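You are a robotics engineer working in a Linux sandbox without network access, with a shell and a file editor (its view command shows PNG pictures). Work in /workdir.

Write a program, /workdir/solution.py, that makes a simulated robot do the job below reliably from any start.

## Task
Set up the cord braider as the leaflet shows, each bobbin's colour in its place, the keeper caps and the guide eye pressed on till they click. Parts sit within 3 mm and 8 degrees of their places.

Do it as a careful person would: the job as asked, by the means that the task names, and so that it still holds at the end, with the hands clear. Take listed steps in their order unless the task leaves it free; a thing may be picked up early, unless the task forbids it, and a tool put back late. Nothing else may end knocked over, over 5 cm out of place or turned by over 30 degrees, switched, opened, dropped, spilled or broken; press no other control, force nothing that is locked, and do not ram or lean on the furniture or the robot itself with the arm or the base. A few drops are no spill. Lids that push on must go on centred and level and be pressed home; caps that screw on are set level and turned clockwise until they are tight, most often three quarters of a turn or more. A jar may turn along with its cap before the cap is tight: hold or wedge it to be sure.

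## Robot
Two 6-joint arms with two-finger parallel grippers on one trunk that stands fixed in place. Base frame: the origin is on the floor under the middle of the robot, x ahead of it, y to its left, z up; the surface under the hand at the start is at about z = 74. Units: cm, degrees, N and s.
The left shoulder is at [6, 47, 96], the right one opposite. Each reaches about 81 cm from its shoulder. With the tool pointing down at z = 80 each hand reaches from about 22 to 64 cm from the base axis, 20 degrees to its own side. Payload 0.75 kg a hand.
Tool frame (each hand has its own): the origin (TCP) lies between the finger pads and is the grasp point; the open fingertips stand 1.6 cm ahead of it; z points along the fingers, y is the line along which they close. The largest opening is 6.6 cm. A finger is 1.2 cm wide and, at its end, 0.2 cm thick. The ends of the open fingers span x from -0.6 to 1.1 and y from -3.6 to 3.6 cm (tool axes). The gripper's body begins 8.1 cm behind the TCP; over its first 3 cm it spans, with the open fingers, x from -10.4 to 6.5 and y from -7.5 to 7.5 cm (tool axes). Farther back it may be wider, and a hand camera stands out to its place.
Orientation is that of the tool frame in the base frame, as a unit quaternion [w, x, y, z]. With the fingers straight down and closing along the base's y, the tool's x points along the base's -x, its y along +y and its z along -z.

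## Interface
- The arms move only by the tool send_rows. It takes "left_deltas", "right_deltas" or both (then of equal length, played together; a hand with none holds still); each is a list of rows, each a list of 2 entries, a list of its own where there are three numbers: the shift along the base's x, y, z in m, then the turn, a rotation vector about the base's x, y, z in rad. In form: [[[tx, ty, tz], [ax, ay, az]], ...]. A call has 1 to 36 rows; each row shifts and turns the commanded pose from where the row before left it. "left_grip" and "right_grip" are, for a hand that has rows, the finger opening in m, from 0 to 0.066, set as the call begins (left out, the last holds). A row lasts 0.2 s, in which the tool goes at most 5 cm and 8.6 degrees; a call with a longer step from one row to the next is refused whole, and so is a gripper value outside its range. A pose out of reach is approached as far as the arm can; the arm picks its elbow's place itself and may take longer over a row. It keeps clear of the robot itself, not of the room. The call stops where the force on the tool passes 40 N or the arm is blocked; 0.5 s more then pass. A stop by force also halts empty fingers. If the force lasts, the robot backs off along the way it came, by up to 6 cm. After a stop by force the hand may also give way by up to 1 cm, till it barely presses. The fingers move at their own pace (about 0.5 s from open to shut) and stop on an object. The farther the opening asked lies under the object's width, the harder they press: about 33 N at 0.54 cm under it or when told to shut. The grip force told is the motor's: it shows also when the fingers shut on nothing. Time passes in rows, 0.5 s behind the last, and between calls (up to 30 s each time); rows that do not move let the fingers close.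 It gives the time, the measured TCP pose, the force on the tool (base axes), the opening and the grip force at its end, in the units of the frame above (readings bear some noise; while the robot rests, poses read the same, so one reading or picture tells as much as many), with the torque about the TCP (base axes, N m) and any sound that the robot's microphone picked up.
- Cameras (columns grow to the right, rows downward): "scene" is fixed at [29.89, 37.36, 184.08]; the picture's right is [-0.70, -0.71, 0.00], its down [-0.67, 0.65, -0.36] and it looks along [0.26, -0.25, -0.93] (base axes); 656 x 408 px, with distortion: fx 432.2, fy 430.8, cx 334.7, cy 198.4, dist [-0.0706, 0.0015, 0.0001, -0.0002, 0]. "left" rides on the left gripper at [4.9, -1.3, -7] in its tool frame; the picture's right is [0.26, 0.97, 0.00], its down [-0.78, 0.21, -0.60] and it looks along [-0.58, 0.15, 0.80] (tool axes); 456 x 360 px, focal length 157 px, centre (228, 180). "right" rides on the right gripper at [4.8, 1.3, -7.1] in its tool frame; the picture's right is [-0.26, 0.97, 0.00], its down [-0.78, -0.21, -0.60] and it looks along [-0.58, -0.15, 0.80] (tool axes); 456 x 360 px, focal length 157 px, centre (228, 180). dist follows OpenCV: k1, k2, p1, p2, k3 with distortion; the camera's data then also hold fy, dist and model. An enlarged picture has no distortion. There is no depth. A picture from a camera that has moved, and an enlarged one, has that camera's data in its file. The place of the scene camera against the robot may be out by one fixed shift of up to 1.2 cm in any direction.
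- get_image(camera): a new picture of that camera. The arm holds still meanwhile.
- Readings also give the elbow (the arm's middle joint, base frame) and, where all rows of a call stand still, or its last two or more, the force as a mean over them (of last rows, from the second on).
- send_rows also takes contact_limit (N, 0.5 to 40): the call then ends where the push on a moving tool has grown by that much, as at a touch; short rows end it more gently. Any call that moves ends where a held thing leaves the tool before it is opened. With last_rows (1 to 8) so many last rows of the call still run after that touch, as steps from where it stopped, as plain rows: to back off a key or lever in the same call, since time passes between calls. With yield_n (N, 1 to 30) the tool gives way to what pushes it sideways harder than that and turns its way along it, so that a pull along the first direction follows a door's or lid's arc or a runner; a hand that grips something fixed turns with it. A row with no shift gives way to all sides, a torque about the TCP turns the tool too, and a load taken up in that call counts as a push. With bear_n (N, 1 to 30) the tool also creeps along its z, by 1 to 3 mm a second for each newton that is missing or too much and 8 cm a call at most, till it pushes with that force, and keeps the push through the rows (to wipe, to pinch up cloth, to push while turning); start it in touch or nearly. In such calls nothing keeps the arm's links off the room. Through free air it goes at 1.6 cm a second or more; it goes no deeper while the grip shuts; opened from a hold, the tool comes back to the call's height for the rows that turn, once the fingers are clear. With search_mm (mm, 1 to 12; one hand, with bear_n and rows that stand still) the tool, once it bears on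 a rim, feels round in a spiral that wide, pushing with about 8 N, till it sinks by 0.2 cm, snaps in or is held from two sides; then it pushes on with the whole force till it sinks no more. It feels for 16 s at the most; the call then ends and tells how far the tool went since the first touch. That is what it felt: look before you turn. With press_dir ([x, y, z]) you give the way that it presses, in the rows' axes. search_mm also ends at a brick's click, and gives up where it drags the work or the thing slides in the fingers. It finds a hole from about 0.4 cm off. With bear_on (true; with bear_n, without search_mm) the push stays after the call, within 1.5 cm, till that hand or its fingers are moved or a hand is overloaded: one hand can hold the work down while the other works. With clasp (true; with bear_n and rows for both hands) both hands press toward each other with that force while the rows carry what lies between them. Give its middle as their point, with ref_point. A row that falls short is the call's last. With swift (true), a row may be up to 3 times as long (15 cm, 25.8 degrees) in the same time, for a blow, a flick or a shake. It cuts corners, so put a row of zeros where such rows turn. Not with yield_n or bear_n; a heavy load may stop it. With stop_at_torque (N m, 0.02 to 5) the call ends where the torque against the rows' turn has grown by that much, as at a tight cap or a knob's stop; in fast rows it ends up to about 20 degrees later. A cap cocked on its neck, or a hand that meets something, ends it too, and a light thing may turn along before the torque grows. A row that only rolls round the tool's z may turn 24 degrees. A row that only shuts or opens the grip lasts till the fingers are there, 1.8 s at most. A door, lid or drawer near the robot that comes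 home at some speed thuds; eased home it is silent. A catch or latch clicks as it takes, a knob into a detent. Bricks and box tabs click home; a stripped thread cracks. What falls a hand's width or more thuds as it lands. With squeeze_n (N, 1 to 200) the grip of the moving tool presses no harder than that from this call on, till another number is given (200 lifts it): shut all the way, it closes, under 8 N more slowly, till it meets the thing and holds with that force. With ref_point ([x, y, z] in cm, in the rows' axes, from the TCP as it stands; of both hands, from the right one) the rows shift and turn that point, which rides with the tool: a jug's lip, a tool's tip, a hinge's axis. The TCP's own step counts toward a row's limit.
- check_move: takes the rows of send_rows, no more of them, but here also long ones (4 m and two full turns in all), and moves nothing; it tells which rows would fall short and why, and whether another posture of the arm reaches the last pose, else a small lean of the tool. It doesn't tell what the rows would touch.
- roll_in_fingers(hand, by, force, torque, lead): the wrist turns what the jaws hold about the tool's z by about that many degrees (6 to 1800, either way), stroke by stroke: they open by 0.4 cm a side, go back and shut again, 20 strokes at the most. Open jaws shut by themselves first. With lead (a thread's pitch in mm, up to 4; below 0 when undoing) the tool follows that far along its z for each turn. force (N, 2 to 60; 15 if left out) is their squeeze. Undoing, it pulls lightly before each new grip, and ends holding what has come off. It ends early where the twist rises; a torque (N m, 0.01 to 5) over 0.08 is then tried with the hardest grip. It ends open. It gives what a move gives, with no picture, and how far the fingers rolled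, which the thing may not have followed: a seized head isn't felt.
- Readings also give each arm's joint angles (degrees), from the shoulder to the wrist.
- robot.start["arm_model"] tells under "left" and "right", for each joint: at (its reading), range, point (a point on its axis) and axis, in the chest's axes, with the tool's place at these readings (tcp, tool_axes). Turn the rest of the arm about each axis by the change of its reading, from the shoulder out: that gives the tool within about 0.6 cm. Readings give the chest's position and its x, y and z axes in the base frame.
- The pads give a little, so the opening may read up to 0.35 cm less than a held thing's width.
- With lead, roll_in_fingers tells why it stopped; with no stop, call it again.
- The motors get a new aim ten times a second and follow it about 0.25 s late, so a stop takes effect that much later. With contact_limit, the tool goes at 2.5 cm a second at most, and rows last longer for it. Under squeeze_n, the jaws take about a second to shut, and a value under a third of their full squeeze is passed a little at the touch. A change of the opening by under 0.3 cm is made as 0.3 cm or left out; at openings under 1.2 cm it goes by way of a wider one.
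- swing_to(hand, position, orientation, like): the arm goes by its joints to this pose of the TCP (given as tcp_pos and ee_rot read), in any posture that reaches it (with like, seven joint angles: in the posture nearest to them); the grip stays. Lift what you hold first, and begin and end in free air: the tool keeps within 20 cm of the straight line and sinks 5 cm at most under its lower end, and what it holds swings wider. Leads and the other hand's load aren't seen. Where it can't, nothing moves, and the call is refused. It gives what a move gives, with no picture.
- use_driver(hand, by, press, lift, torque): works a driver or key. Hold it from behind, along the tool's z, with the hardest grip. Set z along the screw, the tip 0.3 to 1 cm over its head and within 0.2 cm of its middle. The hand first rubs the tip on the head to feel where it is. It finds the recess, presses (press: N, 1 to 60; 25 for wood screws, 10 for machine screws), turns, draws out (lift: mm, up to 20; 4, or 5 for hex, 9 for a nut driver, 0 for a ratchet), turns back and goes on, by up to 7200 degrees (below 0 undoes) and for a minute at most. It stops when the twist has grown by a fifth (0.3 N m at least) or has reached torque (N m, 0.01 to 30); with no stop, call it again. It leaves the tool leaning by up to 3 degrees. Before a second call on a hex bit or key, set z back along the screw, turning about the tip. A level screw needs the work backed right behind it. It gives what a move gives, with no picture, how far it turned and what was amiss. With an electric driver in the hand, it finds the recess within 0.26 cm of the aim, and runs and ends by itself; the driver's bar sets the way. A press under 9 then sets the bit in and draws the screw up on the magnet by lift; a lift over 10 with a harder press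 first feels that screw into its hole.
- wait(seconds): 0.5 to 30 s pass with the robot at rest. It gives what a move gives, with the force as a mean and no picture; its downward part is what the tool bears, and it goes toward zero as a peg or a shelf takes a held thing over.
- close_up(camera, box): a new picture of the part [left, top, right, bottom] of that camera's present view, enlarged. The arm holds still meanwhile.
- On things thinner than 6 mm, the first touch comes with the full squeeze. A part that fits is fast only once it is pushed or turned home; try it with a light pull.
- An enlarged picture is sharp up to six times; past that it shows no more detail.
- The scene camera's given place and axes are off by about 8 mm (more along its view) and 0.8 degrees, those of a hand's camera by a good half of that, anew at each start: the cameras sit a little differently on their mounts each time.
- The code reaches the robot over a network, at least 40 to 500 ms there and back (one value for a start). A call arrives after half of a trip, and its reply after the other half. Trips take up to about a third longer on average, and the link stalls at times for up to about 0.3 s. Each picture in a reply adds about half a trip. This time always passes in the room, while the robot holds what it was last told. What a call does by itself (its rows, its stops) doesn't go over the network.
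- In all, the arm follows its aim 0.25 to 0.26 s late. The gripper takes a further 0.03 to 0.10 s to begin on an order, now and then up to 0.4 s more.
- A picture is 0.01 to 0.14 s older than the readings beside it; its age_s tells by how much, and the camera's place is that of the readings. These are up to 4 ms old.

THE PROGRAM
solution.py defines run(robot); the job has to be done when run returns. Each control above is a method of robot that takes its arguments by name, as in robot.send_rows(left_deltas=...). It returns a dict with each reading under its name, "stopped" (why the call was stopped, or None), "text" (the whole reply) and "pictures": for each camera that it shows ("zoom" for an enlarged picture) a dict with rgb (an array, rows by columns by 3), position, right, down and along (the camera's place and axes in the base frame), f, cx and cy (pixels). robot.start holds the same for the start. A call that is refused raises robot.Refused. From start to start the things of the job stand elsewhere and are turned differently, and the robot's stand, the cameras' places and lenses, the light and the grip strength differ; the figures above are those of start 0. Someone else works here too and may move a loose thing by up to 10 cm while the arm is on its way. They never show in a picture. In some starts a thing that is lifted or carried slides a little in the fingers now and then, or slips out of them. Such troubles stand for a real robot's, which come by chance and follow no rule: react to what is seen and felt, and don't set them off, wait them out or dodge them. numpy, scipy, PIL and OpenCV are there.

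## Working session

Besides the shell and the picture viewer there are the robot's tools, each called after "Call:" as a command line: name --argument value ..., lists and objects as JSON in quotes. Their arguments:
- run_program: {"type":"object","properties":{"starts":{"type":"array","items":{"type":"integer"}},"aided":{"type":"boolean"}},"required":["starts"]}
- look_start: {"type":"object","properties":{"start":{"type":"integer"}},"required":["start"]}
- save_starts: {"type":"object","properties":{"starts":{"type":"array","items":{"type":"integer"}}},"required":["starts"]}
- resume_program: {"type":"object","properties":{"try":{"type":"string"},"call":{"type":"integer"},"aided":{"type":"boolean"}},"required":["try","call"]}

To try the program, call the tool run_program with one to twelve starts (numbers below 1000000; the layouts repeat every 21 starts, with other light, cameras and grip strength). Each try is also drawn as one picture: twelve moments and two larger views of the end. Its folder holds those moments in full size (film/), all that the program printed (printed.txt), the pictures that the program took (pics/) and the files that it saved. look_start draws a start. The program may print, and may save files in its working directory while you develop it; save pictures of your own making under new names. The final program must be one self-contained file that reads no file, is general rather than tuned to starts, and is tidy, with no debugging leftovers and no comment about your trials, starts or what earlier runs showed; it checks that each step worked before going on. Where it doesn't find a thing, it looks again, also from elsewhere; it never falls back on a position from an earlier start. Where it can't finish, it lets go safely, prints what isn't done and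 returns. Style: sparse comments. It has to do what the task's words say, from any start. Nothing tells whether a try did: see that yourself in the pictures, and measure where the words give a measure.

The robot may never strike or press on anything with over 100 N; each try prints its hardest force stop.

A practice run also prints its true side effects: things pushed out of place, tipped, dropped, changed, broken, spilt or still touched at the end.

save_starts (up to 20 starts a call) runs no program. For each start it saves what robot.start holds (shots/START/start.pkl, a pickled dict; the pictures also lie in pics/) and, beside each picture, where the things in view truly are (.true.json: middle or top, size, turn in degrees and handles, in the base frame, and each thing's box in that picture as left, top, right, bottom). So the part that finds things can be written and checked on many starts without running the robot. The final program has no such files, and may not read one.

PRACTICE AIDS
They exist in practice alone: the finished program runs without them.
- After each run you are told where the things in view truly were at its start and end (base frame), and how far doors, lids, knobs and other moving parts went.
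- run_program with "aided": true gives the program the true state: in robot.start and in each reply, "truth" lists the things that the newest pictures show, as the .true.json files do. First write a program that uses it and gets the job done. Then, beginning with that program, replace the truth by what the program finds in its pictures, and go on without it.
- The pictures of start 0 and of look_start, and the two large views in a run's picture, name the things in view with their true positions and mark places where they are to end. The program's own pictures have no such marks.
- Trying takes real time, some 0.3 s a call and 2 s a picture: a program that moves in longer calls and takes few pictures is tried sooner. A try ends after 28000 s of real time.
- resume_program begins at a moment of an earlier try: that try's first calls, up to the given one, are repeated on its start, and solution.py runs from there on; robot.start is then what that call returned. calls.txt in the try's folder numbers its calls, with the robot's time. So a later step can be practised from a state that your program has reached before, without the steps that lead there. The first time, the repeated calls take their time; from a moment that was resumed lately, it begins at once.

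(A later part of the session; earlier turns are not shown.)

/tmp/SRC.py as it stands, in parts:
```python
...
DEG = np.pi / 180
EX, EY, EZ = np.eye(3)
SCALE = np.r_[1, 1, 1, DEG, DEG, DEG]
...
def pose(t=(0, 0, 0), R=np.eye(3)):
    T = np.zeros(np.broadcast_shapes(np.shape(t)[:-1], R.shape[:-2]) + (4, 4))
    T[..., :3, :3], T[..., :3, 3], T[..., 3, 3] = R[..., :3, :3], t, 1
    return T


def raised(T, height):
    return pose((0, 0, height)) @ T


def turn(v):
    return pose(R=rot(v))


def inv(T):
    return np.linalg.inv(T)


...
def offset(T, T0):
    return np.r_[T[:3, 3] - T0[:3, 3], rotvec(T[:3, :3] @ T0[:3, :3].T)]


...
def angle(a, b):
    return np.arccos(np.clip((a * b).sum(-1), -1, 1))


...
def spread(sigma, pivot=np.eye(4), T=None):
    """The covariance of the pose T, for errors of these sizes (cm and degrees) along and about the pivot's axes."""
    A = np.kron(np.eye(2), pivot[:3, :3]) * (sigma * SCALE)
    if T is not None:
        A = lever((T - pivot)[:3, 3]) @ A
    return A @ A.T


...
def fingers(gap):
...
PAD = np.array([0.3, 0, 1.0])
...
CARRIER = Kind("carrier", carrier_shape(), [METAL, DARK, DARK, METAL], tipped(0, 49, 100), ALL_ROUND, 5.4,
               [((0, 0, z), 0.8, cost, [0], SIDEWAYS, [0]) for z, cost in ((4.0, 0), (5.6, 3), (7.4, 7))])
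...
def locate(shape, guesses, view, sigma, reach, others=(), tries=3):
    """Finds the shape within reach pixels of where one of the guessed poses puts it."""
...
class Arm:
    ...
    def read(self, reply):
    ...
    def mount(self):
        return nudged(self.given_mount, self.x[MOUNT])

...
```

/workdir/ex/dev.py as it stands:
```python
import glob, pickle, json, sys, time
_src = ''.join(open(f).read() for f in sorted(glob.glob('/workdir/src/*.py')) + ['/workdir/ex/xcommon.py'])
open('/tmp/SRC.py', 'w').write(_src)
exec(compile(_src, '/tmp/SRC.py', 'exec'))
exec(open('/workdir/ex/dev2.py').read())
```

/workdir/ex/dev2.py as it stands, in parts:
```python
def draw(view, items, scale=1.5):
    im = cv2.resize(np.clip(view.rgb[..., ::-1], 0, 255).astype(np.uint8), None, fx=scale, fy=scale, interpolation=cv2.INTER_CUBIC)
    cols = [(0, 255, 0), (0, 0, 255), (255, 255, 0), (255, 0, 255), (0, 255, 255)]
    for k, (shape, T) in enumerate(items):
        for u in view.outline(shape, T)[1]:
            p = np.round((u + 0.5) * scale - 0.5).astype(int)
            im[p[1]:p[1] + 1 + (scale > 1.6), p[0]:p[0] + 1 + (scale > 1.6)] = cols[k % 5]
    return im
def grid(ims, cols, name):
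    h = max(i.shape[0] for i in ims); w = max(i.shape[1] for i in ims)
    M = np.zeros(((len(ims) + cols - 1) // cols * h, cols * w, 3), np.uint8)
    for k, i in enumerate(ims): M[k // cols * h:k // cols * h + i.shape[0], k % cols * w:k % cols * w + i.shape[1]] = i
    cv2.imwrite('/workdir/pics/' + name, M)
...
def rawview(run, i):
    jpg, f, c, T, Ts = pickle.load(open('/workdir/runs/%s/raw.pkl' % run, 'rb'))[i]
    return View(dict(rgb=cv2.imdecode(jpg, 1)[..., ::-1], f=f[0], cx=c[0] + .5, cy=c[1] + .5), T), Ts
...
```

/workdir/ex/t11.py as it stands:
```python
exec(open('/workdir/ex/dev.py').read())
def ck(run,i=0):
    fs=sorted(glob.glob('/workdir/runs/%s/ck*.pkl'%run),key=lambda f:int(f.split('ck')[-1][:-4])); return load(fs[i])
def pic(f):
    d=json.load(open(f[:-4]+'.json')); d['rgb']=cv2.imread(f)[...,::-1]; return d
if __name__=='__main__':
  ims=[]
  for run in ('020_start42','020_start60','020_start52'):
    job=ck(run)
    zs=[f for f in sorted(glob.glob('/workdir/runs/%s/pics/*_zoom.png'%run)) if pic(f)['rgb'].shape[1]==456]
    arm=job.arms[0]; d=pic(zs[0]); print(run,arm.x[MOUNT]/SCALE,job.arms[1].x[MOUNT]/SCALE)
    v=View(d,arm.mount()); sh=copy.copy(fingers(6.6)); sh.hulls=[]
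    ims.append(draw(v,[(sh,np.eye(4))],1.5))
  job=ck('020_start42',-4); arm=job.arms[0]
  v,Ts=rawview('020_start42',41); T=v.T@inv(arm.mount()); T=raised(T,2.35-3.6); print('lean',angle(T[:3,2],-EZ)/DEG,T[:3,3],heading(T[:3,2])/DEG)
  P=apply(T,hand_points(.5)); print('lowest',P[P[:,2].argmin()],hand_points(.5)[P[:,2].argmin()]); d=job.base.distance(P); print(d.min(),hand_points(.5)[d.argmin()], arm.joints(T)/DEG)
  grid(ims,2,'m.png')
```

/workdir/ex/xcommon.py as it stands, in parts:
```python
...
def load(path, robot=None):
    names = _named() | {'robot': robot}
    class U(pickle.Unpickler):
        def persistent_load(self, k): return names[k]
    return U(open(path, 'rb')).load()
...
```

View /workdir/pics/m.png

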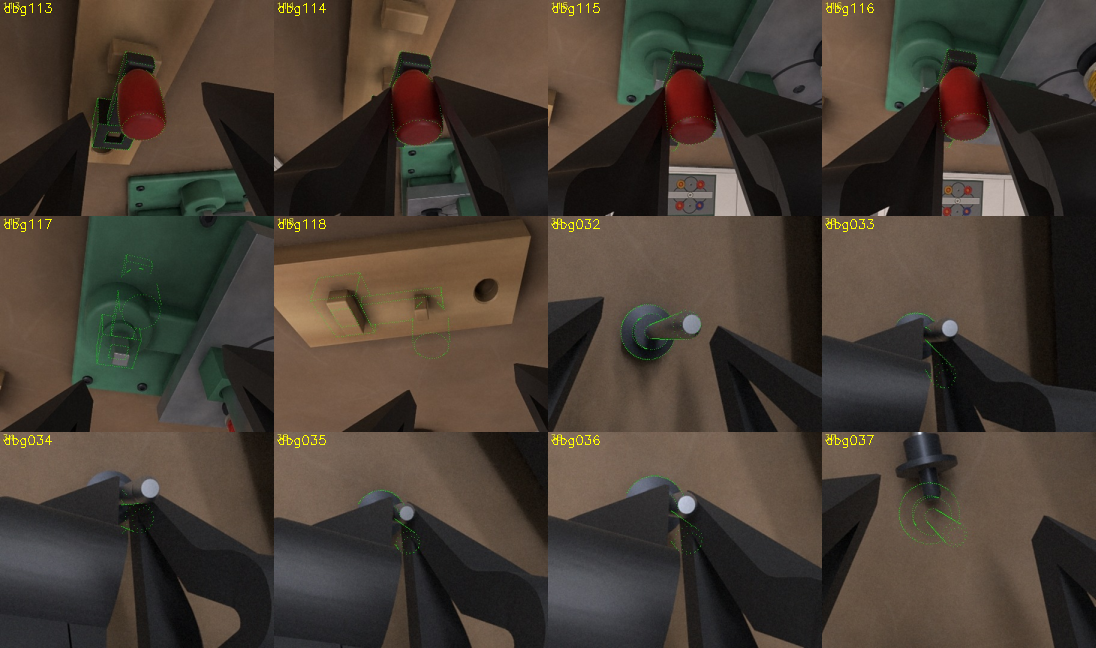

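```bash
cd /workdir && grep -v "^    go" runs/023_start96/notes.txt | sed -n '/^left carrier .5[56]/,/carrier is not where/p' | grep -v creep | cut -c1-150 | head -30; grep -v "^    go" runs/023_start84/notes.txt | grep -B22 -A12 "TROUBLE stopped" | cut -c1-150; cat > ex/t19.py <<'E'
exec(open('/workdir/ex/t11.py').read().split("if __name__")[0])
run='023_start66'; job=load('/workdir/runs/%s/ck187.pkl'%run); arm=job.arms[0]; ims=[]
v0,(S,)=rawview(run,32); hold=inv(v0.T@inv(arm.mount()))@raised(S,.8); print(hold[:3,3], angle(hold[:3,2],-EZ)/DEG)
for n in (33,34,36):
    v,_=rawview(run,n); T=v.T@inv(arm.mount()); v.blockers=[(fingers(.7),inv(arm.mount()))]
    sigma=spread([0.3,0.1,0.3,2,5,2],T@pose(PAD),T@hold); fits=[]
    for a in range(-48,49,6):
        G=T@pose(PAD)@turn(a*DEG*EY)@pose(-PAD)@hold
        f=locate(CARRIER.shape,G,v,4*sigma,45); fits.append(f)
    fits.sort(key=lambda f:-f.share)
    for f in fits[:4]: print(n,'%.2f %d'%(f.share,f.count),offset(inv(T)@f.T,hold)/SCALE)
    ims.append(draw(v,[(CARRIER.shape,fits[0].T)],.8))
grid(ims,3,'m.png')
E
python ex/t19.py
```

```text
 gap 0.68 0.8
 held #3 0.85 144 [-0.09  0.04  0.01 -0.35 -0.07 -0.37] gap 0.68
 base 0.94 186 [-0.03  0.01 -0.02 -0.22  0.57 -0.35]
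 held #4 0.84 143 [-0.03  0.02 -0.   -0.09 -0.32 -0.13] gap 0.68
   creep [0.08 0.05 3.18] rot 0.2 aim [-0.38 -0.09 -0.98] F [-1.77  2.58  0.81] gap 0.68
   creep [0.04 0.05 2.57] rot 0.1 aim [-0.41 -0.12 -0.99] F [-1.26  1.71  0.97] gap 0.68
   creep [-0.01 -0.02  2.18] rot 0.3 aim [-0.38 -0.07 -1.05] F [-0.16  0.62  1.35] gap 0.68
   enter [ 0.04 -0.    0.92] rot 0.1 aim [-0.11 -0.08 -0.98] F [-3.17  2.87  1.75] gap 0.68
   home [ 0.06  0.   -0.1 ] rot 0.2 aim [-0.14 -0.07 -1.07] F [-4.55  5.33  3.68] gap 0.68
   relaxed [ 0.07  0.   -0.1 ] rot 0.3 aim [-0.14 -0.08 -0.37] F [-2.86  4.18  0.56] gap 0.68
 base 0.90 440 [-0.01  0.02 -0.04 -0.07  0.07  0.09]
 sight #5 0.88 318 own 0.99 [ 0.06 -0.03 -0.07 -0.09 -0.23  0.01]
CK 67
cost 5.8
left carrier [63.03 27.58 73.98] -> [57.68 21.76 77.  ] lean 8 t 189.9
 sight #6 0.83 288 own 0.96 [-0.03 -0.02 -0.02  0.73  0.31 -0.05]
 sight #7 0.87 263 own 0.97 [-0.01 -0.02 -0.01  0.04  0.22  0.  ]
 sight #8 0.87 248 own 0.98 [ 0.03  0.01  0.01 -0.02 -0.07 -0.  ]
 at grasp [ 0.01 -0.    0.16  0.08 -0.11  0.32]
 gap 0.68 0.8
 held #9 0.60 186 [-0.34 -0.02  0.09  0.84  0.74 -0.12] gap 0.68
  TEXT ['stopped in row 6 (left hand): the force on the tool passed its limit at 40 N (the readings are from after the stop); the commanded pose is no
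TROUBLE stopped in row 6 (left hand): the force on the tool passed its limit at 40 N (the readings are from after the stop); the commanded pose is now
 base 0.97 500 [-0.04 -0.   -0.02  0.07  0.01  0.08]
 held #10 0.57 202 [ -1.56   0.03   0.14  -0.69 -11.16  -0.32] gap 0.68
 base 0.96 373 [ 0.08 -0.05 -0.06 -0.24 -0.27 -0.01]
 held #11 0.64 207 [-0.16  0.04 -0.29 -1.88 -7.04 -0.06] gap 0.68
TROUBLE no straight way for the left hand t 269.8
 base 0.96 574 [-0.05 -0.07  0.08  0.01  0.31 -0.1 ]
 held #12 0.64 208 [ 0.03 -0.   -0.14 -0.2  -0.52  0.04] gap 0.68
 base 0.96 544 [ 0.03 -0.02 -0.02  0.04  0.09  0.03]
 held #13 0.66 206 [-0.04  0.01 -0.02 -0.39 -1.52  0.01] gap 0.68
   creep [-0.11 -0.01  3.25] rot 0.3 aim [-0.01  0.27 -1.03] F [ 1.21 -0.9   1.21] gap 0.68
   creep [-0.2   0.07  2.21] rot 0.6 aim [ 0.29  0.14 -0.59] F [-6.79  2.5  -0.17] gap 0.68
   creep [ 0.03 -0.    2.01] rot 0.2 aim [-0.01  0.25 -0.86] F [ 1.46 -1.06  0.68] gap 0.68
[-2.36  0.04  5.14] 32.192086705601376
33 0.66 155 [-0.06 -0.11  0.9   2.26 12.87  0.34]
33 0.61 148 [-0.35 -0.07  0.49  0.6  -1.    0.22]
33 0.60 148 [-0.13 -0.1   0.78  1.74  9.69  0.25]
33 0.56 121 [ 0.27 -0.01  0.8  -0.6  20.98 -0.14]
34 0.81 139 [-0.5  -0.02  0.92 -0.01 -0.05 -0.26]
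34 0.61 152 [ 0.01 -0.11  0.55  0.7  11.51  0.43]
34 0.60 151 [ 0.28 -0.21  0.17  0.9  15.37  1.11]
34 0.59 160 [-0.3  -0.13  0.9   2.79  5.98  1.09]
36 0.46 94 [-1.2   0.13  2.75 -4.15 -0.92 -3.54]
36 0.45 150 [ 0.13 -0.45  0.    1.99  7.84  2.23]
36 0.42 95 [-1.69  0.35  0.41 -3.82 -8.27 -3.27]
36 0.36 160 [ 0.18 -0.31  0.66  2.41 16.63  1.51]
```

View /workdir/pics/m.png

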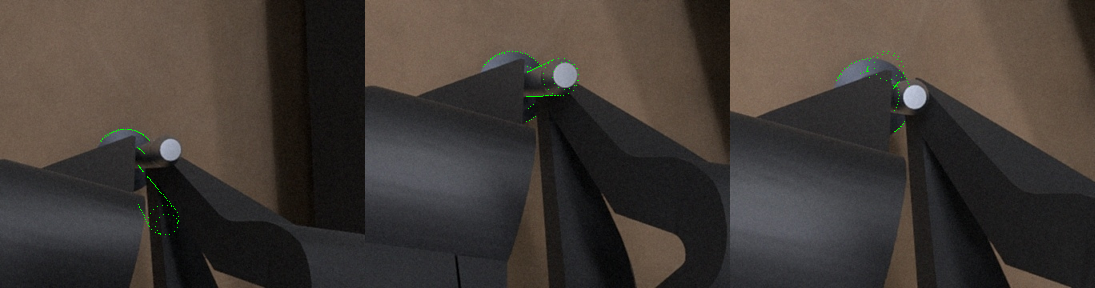

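```bash
cd /workdir; ls; wc -l src/*; cat build.sh; ls runs | tail -15
```

```text
build.sh
ex
m.png
mont.py
pics
runs
shots
solution.py
src
src_old
start0
  101 src/a_geom.py
   43 src/b_kin.py
  110 src/b_shape.py
  214 src/c_parts.py
  183 src/d_view.py
  242 src/f_arm.py
  161 src/g_find.py
  116 src/h_plan.py
  249 src/i_cell.py
  206 src/j_skill.py
  264 src/k_job.py
 1889 total
#!/bin/bash
# build.sh: debug build; build.sh final: without the lines marked #D and the hooks
cd /workdir
if [ "$1" = final ]; then cat src/*.py | grep -v '  #D$' > solution.py; else cat src/*.py ex/xcommon.py "$@" > solution.py; fi
python -m pyflakes solution.py 2>/dev/null; python -c "compile(open('solution.py').read(),'s','exec')"
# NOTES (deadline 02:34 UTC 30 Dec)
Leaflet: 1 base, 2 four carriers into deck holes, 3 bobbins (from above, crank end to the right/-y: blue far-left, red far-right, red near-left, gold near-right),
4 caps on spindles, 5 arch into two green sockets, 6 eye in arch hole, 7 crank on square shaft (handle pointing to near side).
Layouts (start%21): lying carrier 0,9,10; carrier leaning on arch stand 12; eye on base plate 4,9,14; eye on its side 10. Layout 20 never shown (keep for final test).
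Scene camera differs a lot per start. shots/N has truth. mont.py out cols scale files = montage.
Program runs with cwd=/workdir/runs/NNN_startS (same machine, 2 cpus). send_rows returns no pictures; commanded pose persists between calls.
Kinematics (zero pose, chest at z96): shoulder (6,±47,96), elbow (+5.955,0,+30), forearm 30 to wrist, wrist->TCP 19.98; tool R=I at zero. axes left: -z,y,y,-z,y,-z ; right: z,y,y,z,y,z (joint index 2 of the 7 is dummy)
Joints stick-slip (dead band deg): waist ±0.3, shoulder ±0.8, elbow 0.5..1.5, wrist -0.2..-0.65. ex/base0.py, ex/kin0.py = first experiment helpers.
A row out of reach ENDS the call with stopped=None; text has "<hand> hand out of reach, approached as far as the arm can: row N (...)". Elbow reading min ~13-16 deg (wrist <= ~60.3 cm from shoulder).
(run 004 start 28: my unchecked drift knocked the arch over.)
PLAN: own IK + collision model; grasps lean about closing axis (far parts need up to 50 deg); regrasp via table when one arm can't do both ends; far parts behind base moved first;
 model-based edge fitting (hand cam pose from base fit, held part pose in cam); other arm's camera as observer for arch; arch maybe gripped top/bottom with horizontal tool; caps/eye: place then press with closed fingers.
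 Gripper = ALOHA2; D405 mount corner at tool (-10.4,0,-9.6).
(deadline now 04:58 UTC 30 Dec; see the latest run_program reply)
Code lives in src/*.py (concatenated in name order -> solution.py); ex/dev.py = offline helpers (exec it; draw, grid, tune). 
Base model (origin deck top centre, x far, y left): rings at ±4.4 (r 2.97/3.32), holes (±4.4,±4.4), deck ±8.2 x ±11 x1.8 thick, sockets y=±9 (2.2 sq, top 3.13), shaft y=-16.4 (1.0 sq, top 1.55)
020_start60
020_start70
021_start63
021_start65
021_start67
021_start72
021_start75
021_start77
022_start63
023_start64
023_start66
023_start84
023_start93
023_start96
023_start98
```

```bash
cd /workdir; cat src/a_geom.py src/b_kin.py src/b_shape.py src/c_parts.py
```

```text
"""Sets up the cord braider. Lengths are in cm and angles in radians unless named otherwise."""
import contextlib
import copy
import functools
import itertools
import re

import cv2
import numpy as np
from scipy.optimize import linear_sum_assignment
from scipy.sparse.csgraph import dijkstra
from scipy.spatial import ConvexHull
from scipy.spatial.transform import Rotation

DEG = np.pi / 180
EX, EY, EZ = np.eye(3)
SCALE = np.r_[1, 1, 1, DEG, DEG, DEG]


# ---------------------------------------------------------------- geometry

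def rot(v):
    return cv2.Rodrigues(np.asarray(v, float))[0]


def rotvec(R):
    return Rotation.from_matrix(R[:3, :3]).as_rotvec()


def norm(v):
    return np.linalg.norm(v, axis=-1)


def unit(v):
    return v / np.maximum(norm(v), 1e-9)[..., None]


def pose(t=(0, 0, 0), R=np.eye(3)):
    T = np.zeros(np.broadcast_shapes(np.shape(t)[:-1], R.shape[:-2]) + (4, 4))
    T[..., :3, :3], T[..., :3, 3], T[..., 3, 3] = R[..., :3, :3], t, 1
    return T


def raised(T, height):
    return pose((0, 0, height)) @ T


def turn(v):
    return pose(R=rot(v))


def inv(T):
    return np.linalg.inv(T)


def apply(T, X):
    if T.ndim > 2:
        return X @ np.swapaxes(T[:, :3, :3], 1, 2) + T[:, None, :3, 3]
    return np.asarray(X, float) @ T[:3, :3].T + T[:3, 3]


def nudged(T, d):
    """T shifted by d[:3] and turned about its own origin by d[3:], both in world axes."""
    return pose(T[:3, 3] + d[:3], rot(d[3:]) @ T[:3, :3])


def offset(T, T0):
    return np.r_[T[:3, 3] - T0[:3, 3], rotvec(T[:3, :3] @ T0[:3, :3].T)]


def swing(a, b):
    """The least rotation that takes direction a to direction b."""
    c = np.cross(a, b)
    if norm(c) < 1e-9:
        c = 1e-8 * np.cross(a, EX if abs(a[0]) < 0.9 else EY)
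    return rot(unit(c) * np.arctan2(norm(c), np.dot(a, b)))


def heading(v):
    return np.arctan2(v[1], v[0])


def angle(a, b):
    return np.arccos(np.clip((a * b).sum(-1), -1, 1))


def lever(r):
    """Takes a small motion about one point to the same motion about a point r away."""
    A = np.eye(6)
    A[:3, 3:] = np.cross(np.eye(3), r).T
    return A


def spread(sigma, pivot=np.eye(4), T=None):
    """The covariance of the pose T, for errors of these sizes (cm and degrees) along and about the pivot's axes."""
    A = np.kron(np.eye(2), pivot[:3, :3]) * (sigma * SCALE)
    if T is not None:
        A = lever((T - pivot)[:3, 3]) @ A
    return A @ A.T


# ---------------------------------------------------------------- arm kinematics

UPPER, CRANK_ANGLE, FORE, HAND = np.hypot(5.955, 30), np.arctan2(5.955, 30), 30.0, 19.98


def euler_zy(a, b):
    ca, sa, cb, sb = np.cos(a), np.sin(a), np.cos(b), np.sin(b)
    return np.stack([ca * cb, -sa, ca * sb, sa * cb, ca, sa * sb, -sb, 0 * sa, cb], -1).reshape(*np.shape(a), 3, 3)


def elbow(shoulder, q):
    return shoulder + euler_zy(q[..., 0], q[..., 1]) @ [5.955, 0, 30]


def forward(shoulder, q):
    a, b, c, d, e, f = np.moveaxis(q, -1, 0)
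    fore = euler_zy(a, b + c)
    R = fore @ euler_zy(d, e) @ euler_zy(f, 0 * f)
    return pose(elbow(shoulder, q) + FORE * fore[..., 2] + HAND * R[..., 2], R)


def jacobian(q):
    T = forward(np.zeros(3), q + np.vstack([np.zeros(6), 1e-5 * np.eye(6)]))
    return np.array([offset(moved, T[0]) for moved in T[1:]]).T / 1e-5


def inverse(shoulder, T):
    """Joint angles, with the wrist bent downward, for a stack of tool poses; NaN where out of reach."""
    d = T[..., :3, 3] - HAND * T[..., :3, 2] - shoulder
    c = ((d * d).sum(-1) - UPPER ** 2 - FORE ** 2) / (2 * UPPER * FORE)
    bend = np.arccos(np.where(np.abs(c) < 1, c, np.nan))
    waist = np.arctan2(d[..., 1], d[..., 0])
    lift = np.arctan2(norm(d[..., :2]), d[..., 2]) - np.arctan2(FORE * np.sin(bend), UPPER + FORE * np.cos(bend))
    W = np.swapaxes(euler_zy(waist, lift + bend), -1, -2) @ T[..., :3, :3]
    return np.stack([waist, lift - CRANK_ANGLE, bend + CRANK_ANGLE, np.arctan2(W[..., 1, 2], W[..., 0, 2]),
                     np.arccos(np.clip(W[..., 2, 2], -1, 1)), np.arctan2(W[..., 2, 1], -W[..., 2, 0])], -1)


def hand_axes(azimuth, lean):
    """Tool axes with the jaws level and the fingers leaning from straight down toward the azimuth."""
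    return euler_zy(*np.broadcast_arrays(azimuth, np.pi - lean))


# ---------------------------------------------------------------- shapes

def box_corners(lo, hi):
    return np.array(list(itertools.product(*zip(lo, hi))), float)


def skin_points(corners, spacing):
    """Points on the surface of the convex hull of the corners, about spacing apart."""
    corners = np.asarray(corners, float)
    points = [corners]
    for face in corners[ConvexHull(corners).simplices]:
        n = int(np.ceil(norm(face - face[[1, 2, 0]]).max() / spacing * 2))
        points.append(np.array([(i, j, n - i - j) for i in range(n + 1) for j in range(n + 1 - i)]) @ face / n)
    points = np.vstack(points)
    return points[np.sort(np.unique(np.floor(points / spacing), axis=0, return_index=True)[1])]


class Shape:
    """A rigid thing: convex solids, and the edges by which a camera knows it."""

    def __init__(self, spacing=0.2):
        self.spacing = spacing
        self.hulls, self.corners, self.cones, self.bodies = [], [], [], []
        self.fixed = np.zeros((0, 7))

    def line(self, a, b, sign=0):
        self.fixed = np.vstack([self.fixed, self._samples(a, b, sign)])
        return self

    def _samples(self, a, b, sign=0):
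        a, b = np.asarray(a, float), np.asarray(b, float)
        n = max(1, int(norm(b - a) / self.spacing))
        s = (np.arange(n)[:, None] + 0.5) / n
        return np.c_[a + s * (b - a), np.tile(np.r_[unit(b - a), sign], (n, 1))]

    def loop(self, points):
        for a, b in zip(points, np.roll(points, -1, axis=0)):
            self.line(a, b)
        return self

    def circle(self, r, z, at=(0, 0), sign=0):
        n = max(10, int(2 * np.pi * r / self.spacing))
        a = np.arange(n) * 2 * np.pi / n
        c, s, o = np.cos(a), np.sin(a), np.ones(n)
        self.fixed = np.vstack([self.fixed, np.c_[at[0] + r * c, at[1] + r * s, z * o, -s, c, 0 * o, sign * o]])
        return self

    def solid(self, points):
        points = np.asarray(points, float)
        self.hulls.append(np.unique(ConvexHull(points).equations.round(5), axis=0))
        self.corners.append(points)
        return self

    def box(self, lo, hi, edges=True):
        points = box_corners(lo, hi)
        if edges:
            for a, b in itertools.combinations(points, 2):
                if np.count_nonzero(a != b) == 1:
                    self.line(a, b)
        self.bodies.append((points.mean(0), np.ptp(points, axis=0) / 2, False))
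        return self.solid(points)

    def lathe(self, profile, at=(0, 0), edges=True):
        """A convex turned piece; profile lists (radius, z) from the bottom up."""
        if edges:
            for r, z in profile:
                self.circle(r, z, at)
            self.cones += [(at, *p, *q) for p, q in zip(profile, profile[1:])]
        r, z = np.array(profile, float).T
        self.bodies.append((np.r_[at, (z[0] + z[-1]) / 2], np.r_[r.max(), r.max(), np.ptp(z) / 2], True))
        a = np.arange(20) * np.pi / 10
        return self.solid([(at[0] + r * np.cos(b), at[1] + r * np.sin(b), z) for r, z in profile for b in a])

    def bounds(self):
        points = np.vstack(self.corners)
        return box_corners(points.min(0), points.max(0))

    def hides(self, eye, X, skin=0.02):
        """Which of the points X lie behind this shape, shrunk by skin, as seen from eye."""
        hidden = np.zeros(len(X), bool)
        for planes in self.hulls:
            start = X @ planes[:, :3].T + planes[:, 3] + skin
            slope = (eye - X) @ planes[:, :3].T
            s = -start / np.where(np.abs(slope) < 1e-9, 1e-9, slope)
            enter = np.where(slope < 0, s, 0).max(1, initial=0)
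            hidden |= enter < np.where(slope >= 0, s, 1).min(1, initial=1)
        return hidden

    def edges(self, eye):
        """Rows of point, tangent and contrast sign for the edges that show from eye."""
        rows = [self.fixed]
        for at, r0, z0, r1, z1 in self.cones:
            d = eye[:2] - at
            c = (r0 + (r1 - r0) * (eye[2] - z0) / (z1 - z0)) / max(norm(d), 1e-6)
            if abs(c) < 1:
                for a in heading(d) + np.array([1, -1]) * np.arccos(c):
                    u = np.array([np.cos(a), np.sin(a)])
                    rows.append(self._samples(np.r_[at + r0 * u, z0], np.r_[at + r1 * u, z1]))
        rows = np.vstack(rows)
        return rows[~self.hides(eye, rows[:, :3])]

    def distance(self, X):
        best = np.full(X.shape[:-1], np.inf)
        for centre, half, round_ in self.bodies:
            d = np.abs(X - centre)
            d = np.stack([norm(d[..., :2]), d[..., 2]], -1) - half[1:] if round_ else d - half
            best = np.minimum(best, norm(np.maximum(d, 0)) + np.minimum(d.max(-1), 0))
        return best


# ---------------------------------------------------------------- the kit and the hand

TABLE, DECK = 74.0, 78.6
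HOLES = np.array([(4.4, 4.4), (4.4, -4.4), (-4.4, 4.4), (-4.4, -4.4)])
EYE_SEAT, OPEN = (0, 0, 12.9), 6.6


def base_shape():
    s = Shape(0.3).box((-8.2, -11, -1.8), (8.2, 11, 0))
    for at in ((4.4, 0), (-4.4, 0), (0, 4.4), (0, -4.4)):
        s.circle(2.97, 0, at, -1).circle(3.32, 0, at, 1).circle(0.435, 0.02, at, 1)
    for at in HOLES:
        s.circle(0.51, 0, at)
    for y in (9, -9):
        s.box((-1.09, y - 1.09, 0), (1.09, y + 1.09, 3.13)).circle(0.5, 3.13, (0, y))
    s.box((-0.49, -16.89, -0.5), (0.49, -15.91, 1.55))
    s.box((-8.8, -19.2, -4.6), (8.8, 11.2, -3.6), False).box((-7.6, -10.4, -3.4), (7.6, 10.4, -1.8), False)
    s.lathe([(2.3, -3.4), (2.3, -1.0)], (0, -16.4), False).lathe([(1.1, -1.0), (1.1, -0.5)], (0, -16.4), False)
    return s.box((-1.5, -15, -3.4), (1.5, -10, -2.0), False)


def carrier_shape():
    s = Shape(0.12).lathe([(0.3, 0), (0.45, 0.2), (0.45, 1.6)]).lathe([(1.7, 1.6), (1.7, 1.9)])
    return s.lathe([(1.0, 1.9), (1.0, 3.2)]).lathe([(0.4, 3.2), (0.4, 9.2), (0.28, 9.5)])


def bobbin_shape():
    s = Shape(0.15).lathe([(1.9, 0), (1.9, 0.3)]).lathe([(1.76, 0.3), (1.76, 4.9)], edges=False)
    s.cones.append(((0, 0), 1.76, 0.3, 1.76, 4.9))
    s.lathe([(1.9, 4.9), (1.9, 5.2)])
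    for r, z in itertools.product((1.67, 0.76), (0, 5.2)):
        s.circle(r, z)
    return s


def arch_shape():
    s = Shape(0.25).box((-10.2, -1.4, 12.5), (10.2, 1.4, 13.7)).circle(0.79, 13.7)
    for x in (9, -9):
        s.lathe([(0.35, 0), (0.5, 0.2), (0.5, 12.5)], (x, 0))
    return s


def crank_shape():
    s = Shape(0.12).box((-1.2, -1.2, 0), (1.2, 1.2, 2.0)).box((1.2, -0.65, 1.3), (5.6, 0.65, 2.0))
    s.loop([(0.55, 0.55, 2), (0.55, -0.55, 2), (-0.55, -0.55, 2), (-0.55, 0.55, 2)])
    knob = [(0.55, 2.0), (0.96, 2.93), (0.93, 4.8), (0.78, 5.0)]
    s.cones += [((4.85, 0), *p, *q) for p, q in zip(knob, knob[1:])]
    return s.lathe(knob, (4.85, 0), False).circle(0.85, 4.95, (4.85, 0))


def cap_shape():
    return Shape(0.08).lathe([(0.95, 0), (0.95, 1.17), (0.71, 1.49)]).circle(0.47, 0)


def eye_shape():
    s = Shape(0.08).lathe([(0.55, 0), (0.66, 0.2), (0.66, 0.8)]).lathe([(1.18, 0.8), (1.18, 1.68), (1.12, 1.8)])
    return s.circle(0.485, 1.8)


BASE = base_shape()
STAND = Shape().box((-20, -70, TABLE), (17.6, 70, 83.4), False)
LEAFLET = Shape().box((-0.3, -21.5, 0), (0.5, 21.5, 30), False)
ARCH_BLOCK = (-11.2, -2.5, -0.6), (11.2, 2.5, 3.4)
CRANK_BLOCK = (-6.45, -2.8, -2), (9.05, 2.8, 0)

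# Finger points are (x, distance outward from the pad, z) in the tool's axes.
FINGER_TIP = np.array([(0.8, 0, 1.6), (-0.12, 0, 1.6), (0.8, 0.29, 1.6), (-0.12, 0.29, 1.6), (-2.8, 0.78, -5.7),
                       (-2.7, 3.0, -5.7), (1.85, 2.5, -3.4), (1.8, 0.55, -3.6), (2.1, 0.8, -5.8)])
FINGER_ROOT = np.array([(1.8, 0.6, -3.6), (1.85, 2.5, -3.4), (2.2, 3.3, -4.1), (1.9, 4.6, -5.1), (2.2, 0.8, -5.8),
                        (2.1, 4.8, -5.9), (-2.8, 0.8, -5.7), (-2.8, 4.2, -5.7), (-2.8, 0.8, -8.2), (2.2, 0.8, -8.2),
                        (2.1, 4.2, -8.2), (-2.8, 4.2, -8.2)])
HAND_BLOCKS = [((-2.8, -7.3, -11.6), (1.6, 7.3, -8.1)), ((-10.4, -2.3, -14.5), (-2.8, 2.3, -9.6)),
               ((-3.6, -3.6, -23), (3.2, 3.6, -11.6))]
HAND_CAMERA = [(x, y, z) for x, z in ((1.6, -8.1), (4.3, -7.5), (5.6, -6.6), (6.6, -7.9), (5.3, -9), (1.6, -9.5))
               for y in (-2.2, 2.2)]


@functools.cache
def fingers(gap):
    s = Shape(0.1)
    for side in (1, -1):
        def place(p):
            return (np.asarray(p, float) + [0, gap / 2, 0]) * [1, side, 1]
        s.solid(place(FINGER_TIP)).solid(place(FINGER_ROOT))
        s.line(place((0.8, 0, 1.6)), place((-0.12, 0, 1.6))).line(place((-0.18, 0.02, 1.43)), place((-2.2, 0.6, -4)))
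        s.line(place((0.85, 0.39, 1.37)), place((1.75, 2.29, -3)))
    return s


def hand_shape():
    s = Shape().box((-2.8, -7.5, -8.1), (2.2, 7.5, -3), False).box((-2, -5.5, -3), (1.8, 5.5, 1.6), False)
    for lo, hi in HAND_BLOCKS + [(np.min(HAND_CAMERA, 0), np.max(HAND_CAMERA, 0))]:
        s.box(lo, hi, False)
    return s


HAND_SHAPE, LIMB = hand_shape(), Shape().lathe([(4.5, -3), (4.5, 33)], edges=False)
FINGER_POINTS = np.vstack([FINGER_TIP[:4], skin_points(FINGER_TIP, 0.9), skin_points(FINGER_ROOT, 1.5)])
BODY_POINTS = np.vstack([skin_points(HAND_CAMERA, 1.0)] + [skin_points(box_corners(*b), spacing)
                                                           for b, spacing in zip(HAND_BLOCKS, (1.6, 1.6, 3.0))])


def hand_points(gap):
    one = FINGER_POINTS + [0, gap / 2, 0]
    return np.vstack([one, one * [1, -1, 1], BODY_POINTS])


# Tints: red over green, green over blue, and brightness, as logarithms relative to the table top.
BROWN, WOOD, RED, BLUE, GOLD, ORANGE, GREEN, WHITE, GREY, DARK = 1 << np.arange(10)
METAL = WHITE | GREY | DARK
TINTS = np.array([(BROWN, 0.02, 0, 0), (BROWN, 0.04, 0.02, -0.6), (WOOD, 0.04, 0.13, 0.25), (WOOD, 0.07, 0.17, -0.3),
                  (RED, 0.55, -0.16, 0), (RED, 1.3, -0.15, -0.3), (BLUE, -0.3, -0.75, 0.1), (BLUE, -0.5, -1, 0),
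                  (GOLD, 0.07, 0.55, 0.4), (GOLD, 0.11, 1, -0.1), (ORANGE, 0.43, 0.5, 0.2), (ORANGE, 0.52, 0.9, -0.1),
                  (ORANGE, 0.3, 0.25, 0.4), (GREEN, -0.6, 0, -0.2), (WHITE, -0.17, -0.2, 0.8), (GREY, -0.17, -0.21, 0.2),
                  (DARK, -0.18, -0.24, -0.65)])
PAD = np.array([0.3, 0, 1.0])
ALL_ROUND, SIDEWAYS, ANY_WAY = range(0, 360, 10), range(-100, 101, 4), range(-180, 180, 4)


class Kind:
    """A kind of thing: the tints of its solids, how it can lie, the turns that leave it alike, and its grips.

    A grip is (lowest point of the fingertips, width, cost, azimuths, leans, cants of the jaws), in degrees.
    """

    def __init__(self, name, shape, paints, rests=((0, 0, 0),), turns=(0,), opening=OPEN, grips=()):
        self.name, self.shape, self.opening = name, shape, opening
        self.turns, self.turned = np.array([turn(a * DEG * EZ) for a in turns]), len(turns) > 2
        self.points = np.vstack([skin_points(c, 1.0) for c in shape.corners])
        self.size = norm(np.ptp(self.points, axis=0))
        self.rests = [self.resting(turn(np.multiply(r, DEG))) for r in rests]
        areas = [ConvexHull(c).area for c in shape.corners]
        spots = [0.15 * c.mean(0) + 0.85 * skin_points(c, np.sqrt(area / 30)) for c, area in zip(shape.corners, areas)]
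        counts = [len(s) for s in spots]
        self.spots, self.paints = np.vstack(spots), np.repeat(paints, counts)
        self.weights = np.repeat(np.divide(areas, counts), counts) / sum(areas)
        self.loose = bool(grips)
        if grips:
            rows = [(*point, width, cost + (angles[2] / 14) ** 2, *np.radians(angles))
                    for point, width, cost, *ranges in grips for angles in itertools.product(*ranges)]
            x, y, z, self.width, self.cost, azimuth, lean, cant = np.array(rows).T
            axes = Rotation.from_rotvec(np.outer(cant, EX)).as_matrix() @ hand_axes(azimuth, lean)
            z = z + 0.6 * np.maximum(np.cos(lean), 0) + 0.7 * np.abs(np.sin(lean))
            self.grasps = pose(np.c_[x, y, z], axes) @ pose(-PAD)

    def resting(self, T):
        """The pose, turned like T, in which the thing just touches the level z = 0."""
        return pose(-(self.points @ T[2, :3]).min() * EZ, T)


def tipped(*angles):
    return [(0, a, 0) for a in angles]


def round_grips(width, heights, leans):
    """A plain grip for a turned part, and higher or canted ones for tight spots."""
    steep = [a for a in leans if 24 < abs(a) < 64]
    tight = [((0, 0, z), width, 4 * i, [0], steep, (-14, 0, 14)) for i, z in enumerate(heights[1:], 1)]
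    return [((0, 0, heights[0]), width, 0, [0], leans, [0])] + tight


CARRIER = Kind("carrier", carrier_shape(), [METAL, DARK, DARK, METAL], tipped(0, 49, 100), ALL_ROUND, 5.4,
               [((0, 0, z), 0.8, cost, [0], SIDEWAYS, [0]) for z, cost in ((4.0, 0), (5.6, 3), (7.4, 7))])
BOBBINS = {name: Kind(name + " bobbin", bobbin_shape(), [tint | WHITE, tint, tint | WHITE], tipped(0, 90), ALL_ROUND, OPEN,
                      round_grips(3.8, (2.4, 3.3, 4.1), SIDEWAYS)) for name, tint in (("blue", BLUE), ("red", RED), ("gold", GOLD))}
CAP = Kind("keeper cap", cap_shape(), [ORANGE], tipped(0, 90, 180), ALL_ROUND, 4.6, round_grips(1.9, (0.36, 0.5), ANY_WAY))
EYE = Kind("guide eye", eye_shape(), [WHITE | GREY] * 2, tipped(0, 90, 180), ALL_ROUND, 5.0,
           round_grips(2.36, (1.0, 1.1), ANY_WAY))
# The arch's bar is taken flat by its sides, or else across its diagonal, where the squeeze does not twist it.
ARCH = Kind("guide arch", arch_shape(), [METAL] * 3, [(86, 0, 0), (180, 0, 0)], (0, 180), 6.0,
            [((x, 0, z), 2.95, 0.2 * x * x + cost, [0], range(-72, 73, 6), cants) for x in range(-6, 7, 2)
             for z, cost, cants in ((11.7, 0, [0]), (12.0, 3, (-28, -23, 23, 28)))])
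CRANK = Kind("crank", crank_shape(), [DARK | GREY, DARK | GREY, RED], [(0, 16, 0), (90, 0, 0), (-90, 0, 0)], (0,), 5.2,
             [((0, 0, 0.4), 2.45, 0, (0, 180), SIDEWAYS, [0]), ((4.85, 0, 2.7), 1.9, 3, ALL_ROUND, SIDEWAYS, [0])])
ARCH_HOLDER = Kind("arch holder", Shape().box(*ARCH_BLOCK), [WOOD])
CRANK_HOLDER = Kind("crank holder", Shape().box(*CRANK_BLOCK), [WOOD])
CARRIER_HOLDER = Kind("carrier holder", Shape().box((-6.6, -6.2, 0), (6.6, 6.2, 2.2)), [WOOD])
# What to look for, in this order: the kind, the tint to start from, and what it consists of (kind, how deep it sits).
SOUGHT = [(Kind("arch in its holder", arch_shape().box(*ARCH_BLOCK), [METAL] * 3 + [WOOD]), WOOD, {ARCH: 3.4, ARCH_HOLDER: 0}),
          (Kind("crank on its holder", crank_shape().box(*CRANK_BLOCK), [DARK | GREY, DARK | GREY, RED, WOOD]), WOOD,
           {CRANK: 1.6, CRANK_HOLDER: 0})]
SOUGHT += [(kind, tint, {kind: 0}) for kind, tint in (
    (CARRIER_HOLDER, WOOD), (ARCH_HOLDER, WOOD), (CRANK_HOLDER, WOOD), (BOBBINS["blue"], BLUE), (BOBBINS["gold"], GOLD),
    (BOBBINS["red"], RED), (CAP, ORANGE), (CRANK, RED), (ARCH, GREY | WHITE), (CARRIER, DARK), (EYE, WHITE))]
COUNTS = {kind: 1 for kind, _, _ in SOUGHT[2:]} | {CARRIER: 4, CAP: 4, BOBBINS["red"]: 2}


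class Thing:
    """Something on the table. sunk is how far it has to rise to come free."""

    def __init__(self, shape, T, kind=None, sunk=0.0):
        self.shape, self.T, self.kind, self.sunk = shape, T, kind, sunk
        self.loose = kind is not None and kind.loose

    def box(self):
        return apply(self.T, self.shape.bounds())

    def distance(self, X):
        return self.shape.distance(apply(inv(self.T), X))

    def spots(self):
        return apply(self.T, self.kind.spots)

    def upright(self):
        return self.T[2, 2] > 0.95

    def snaps(self):
        return self.kind in (CAP, EYE) and self.sunk > 0


def part(kind, T, sunk=0.0):
    return Thing(kind.shape, T, kind, sunk)
```

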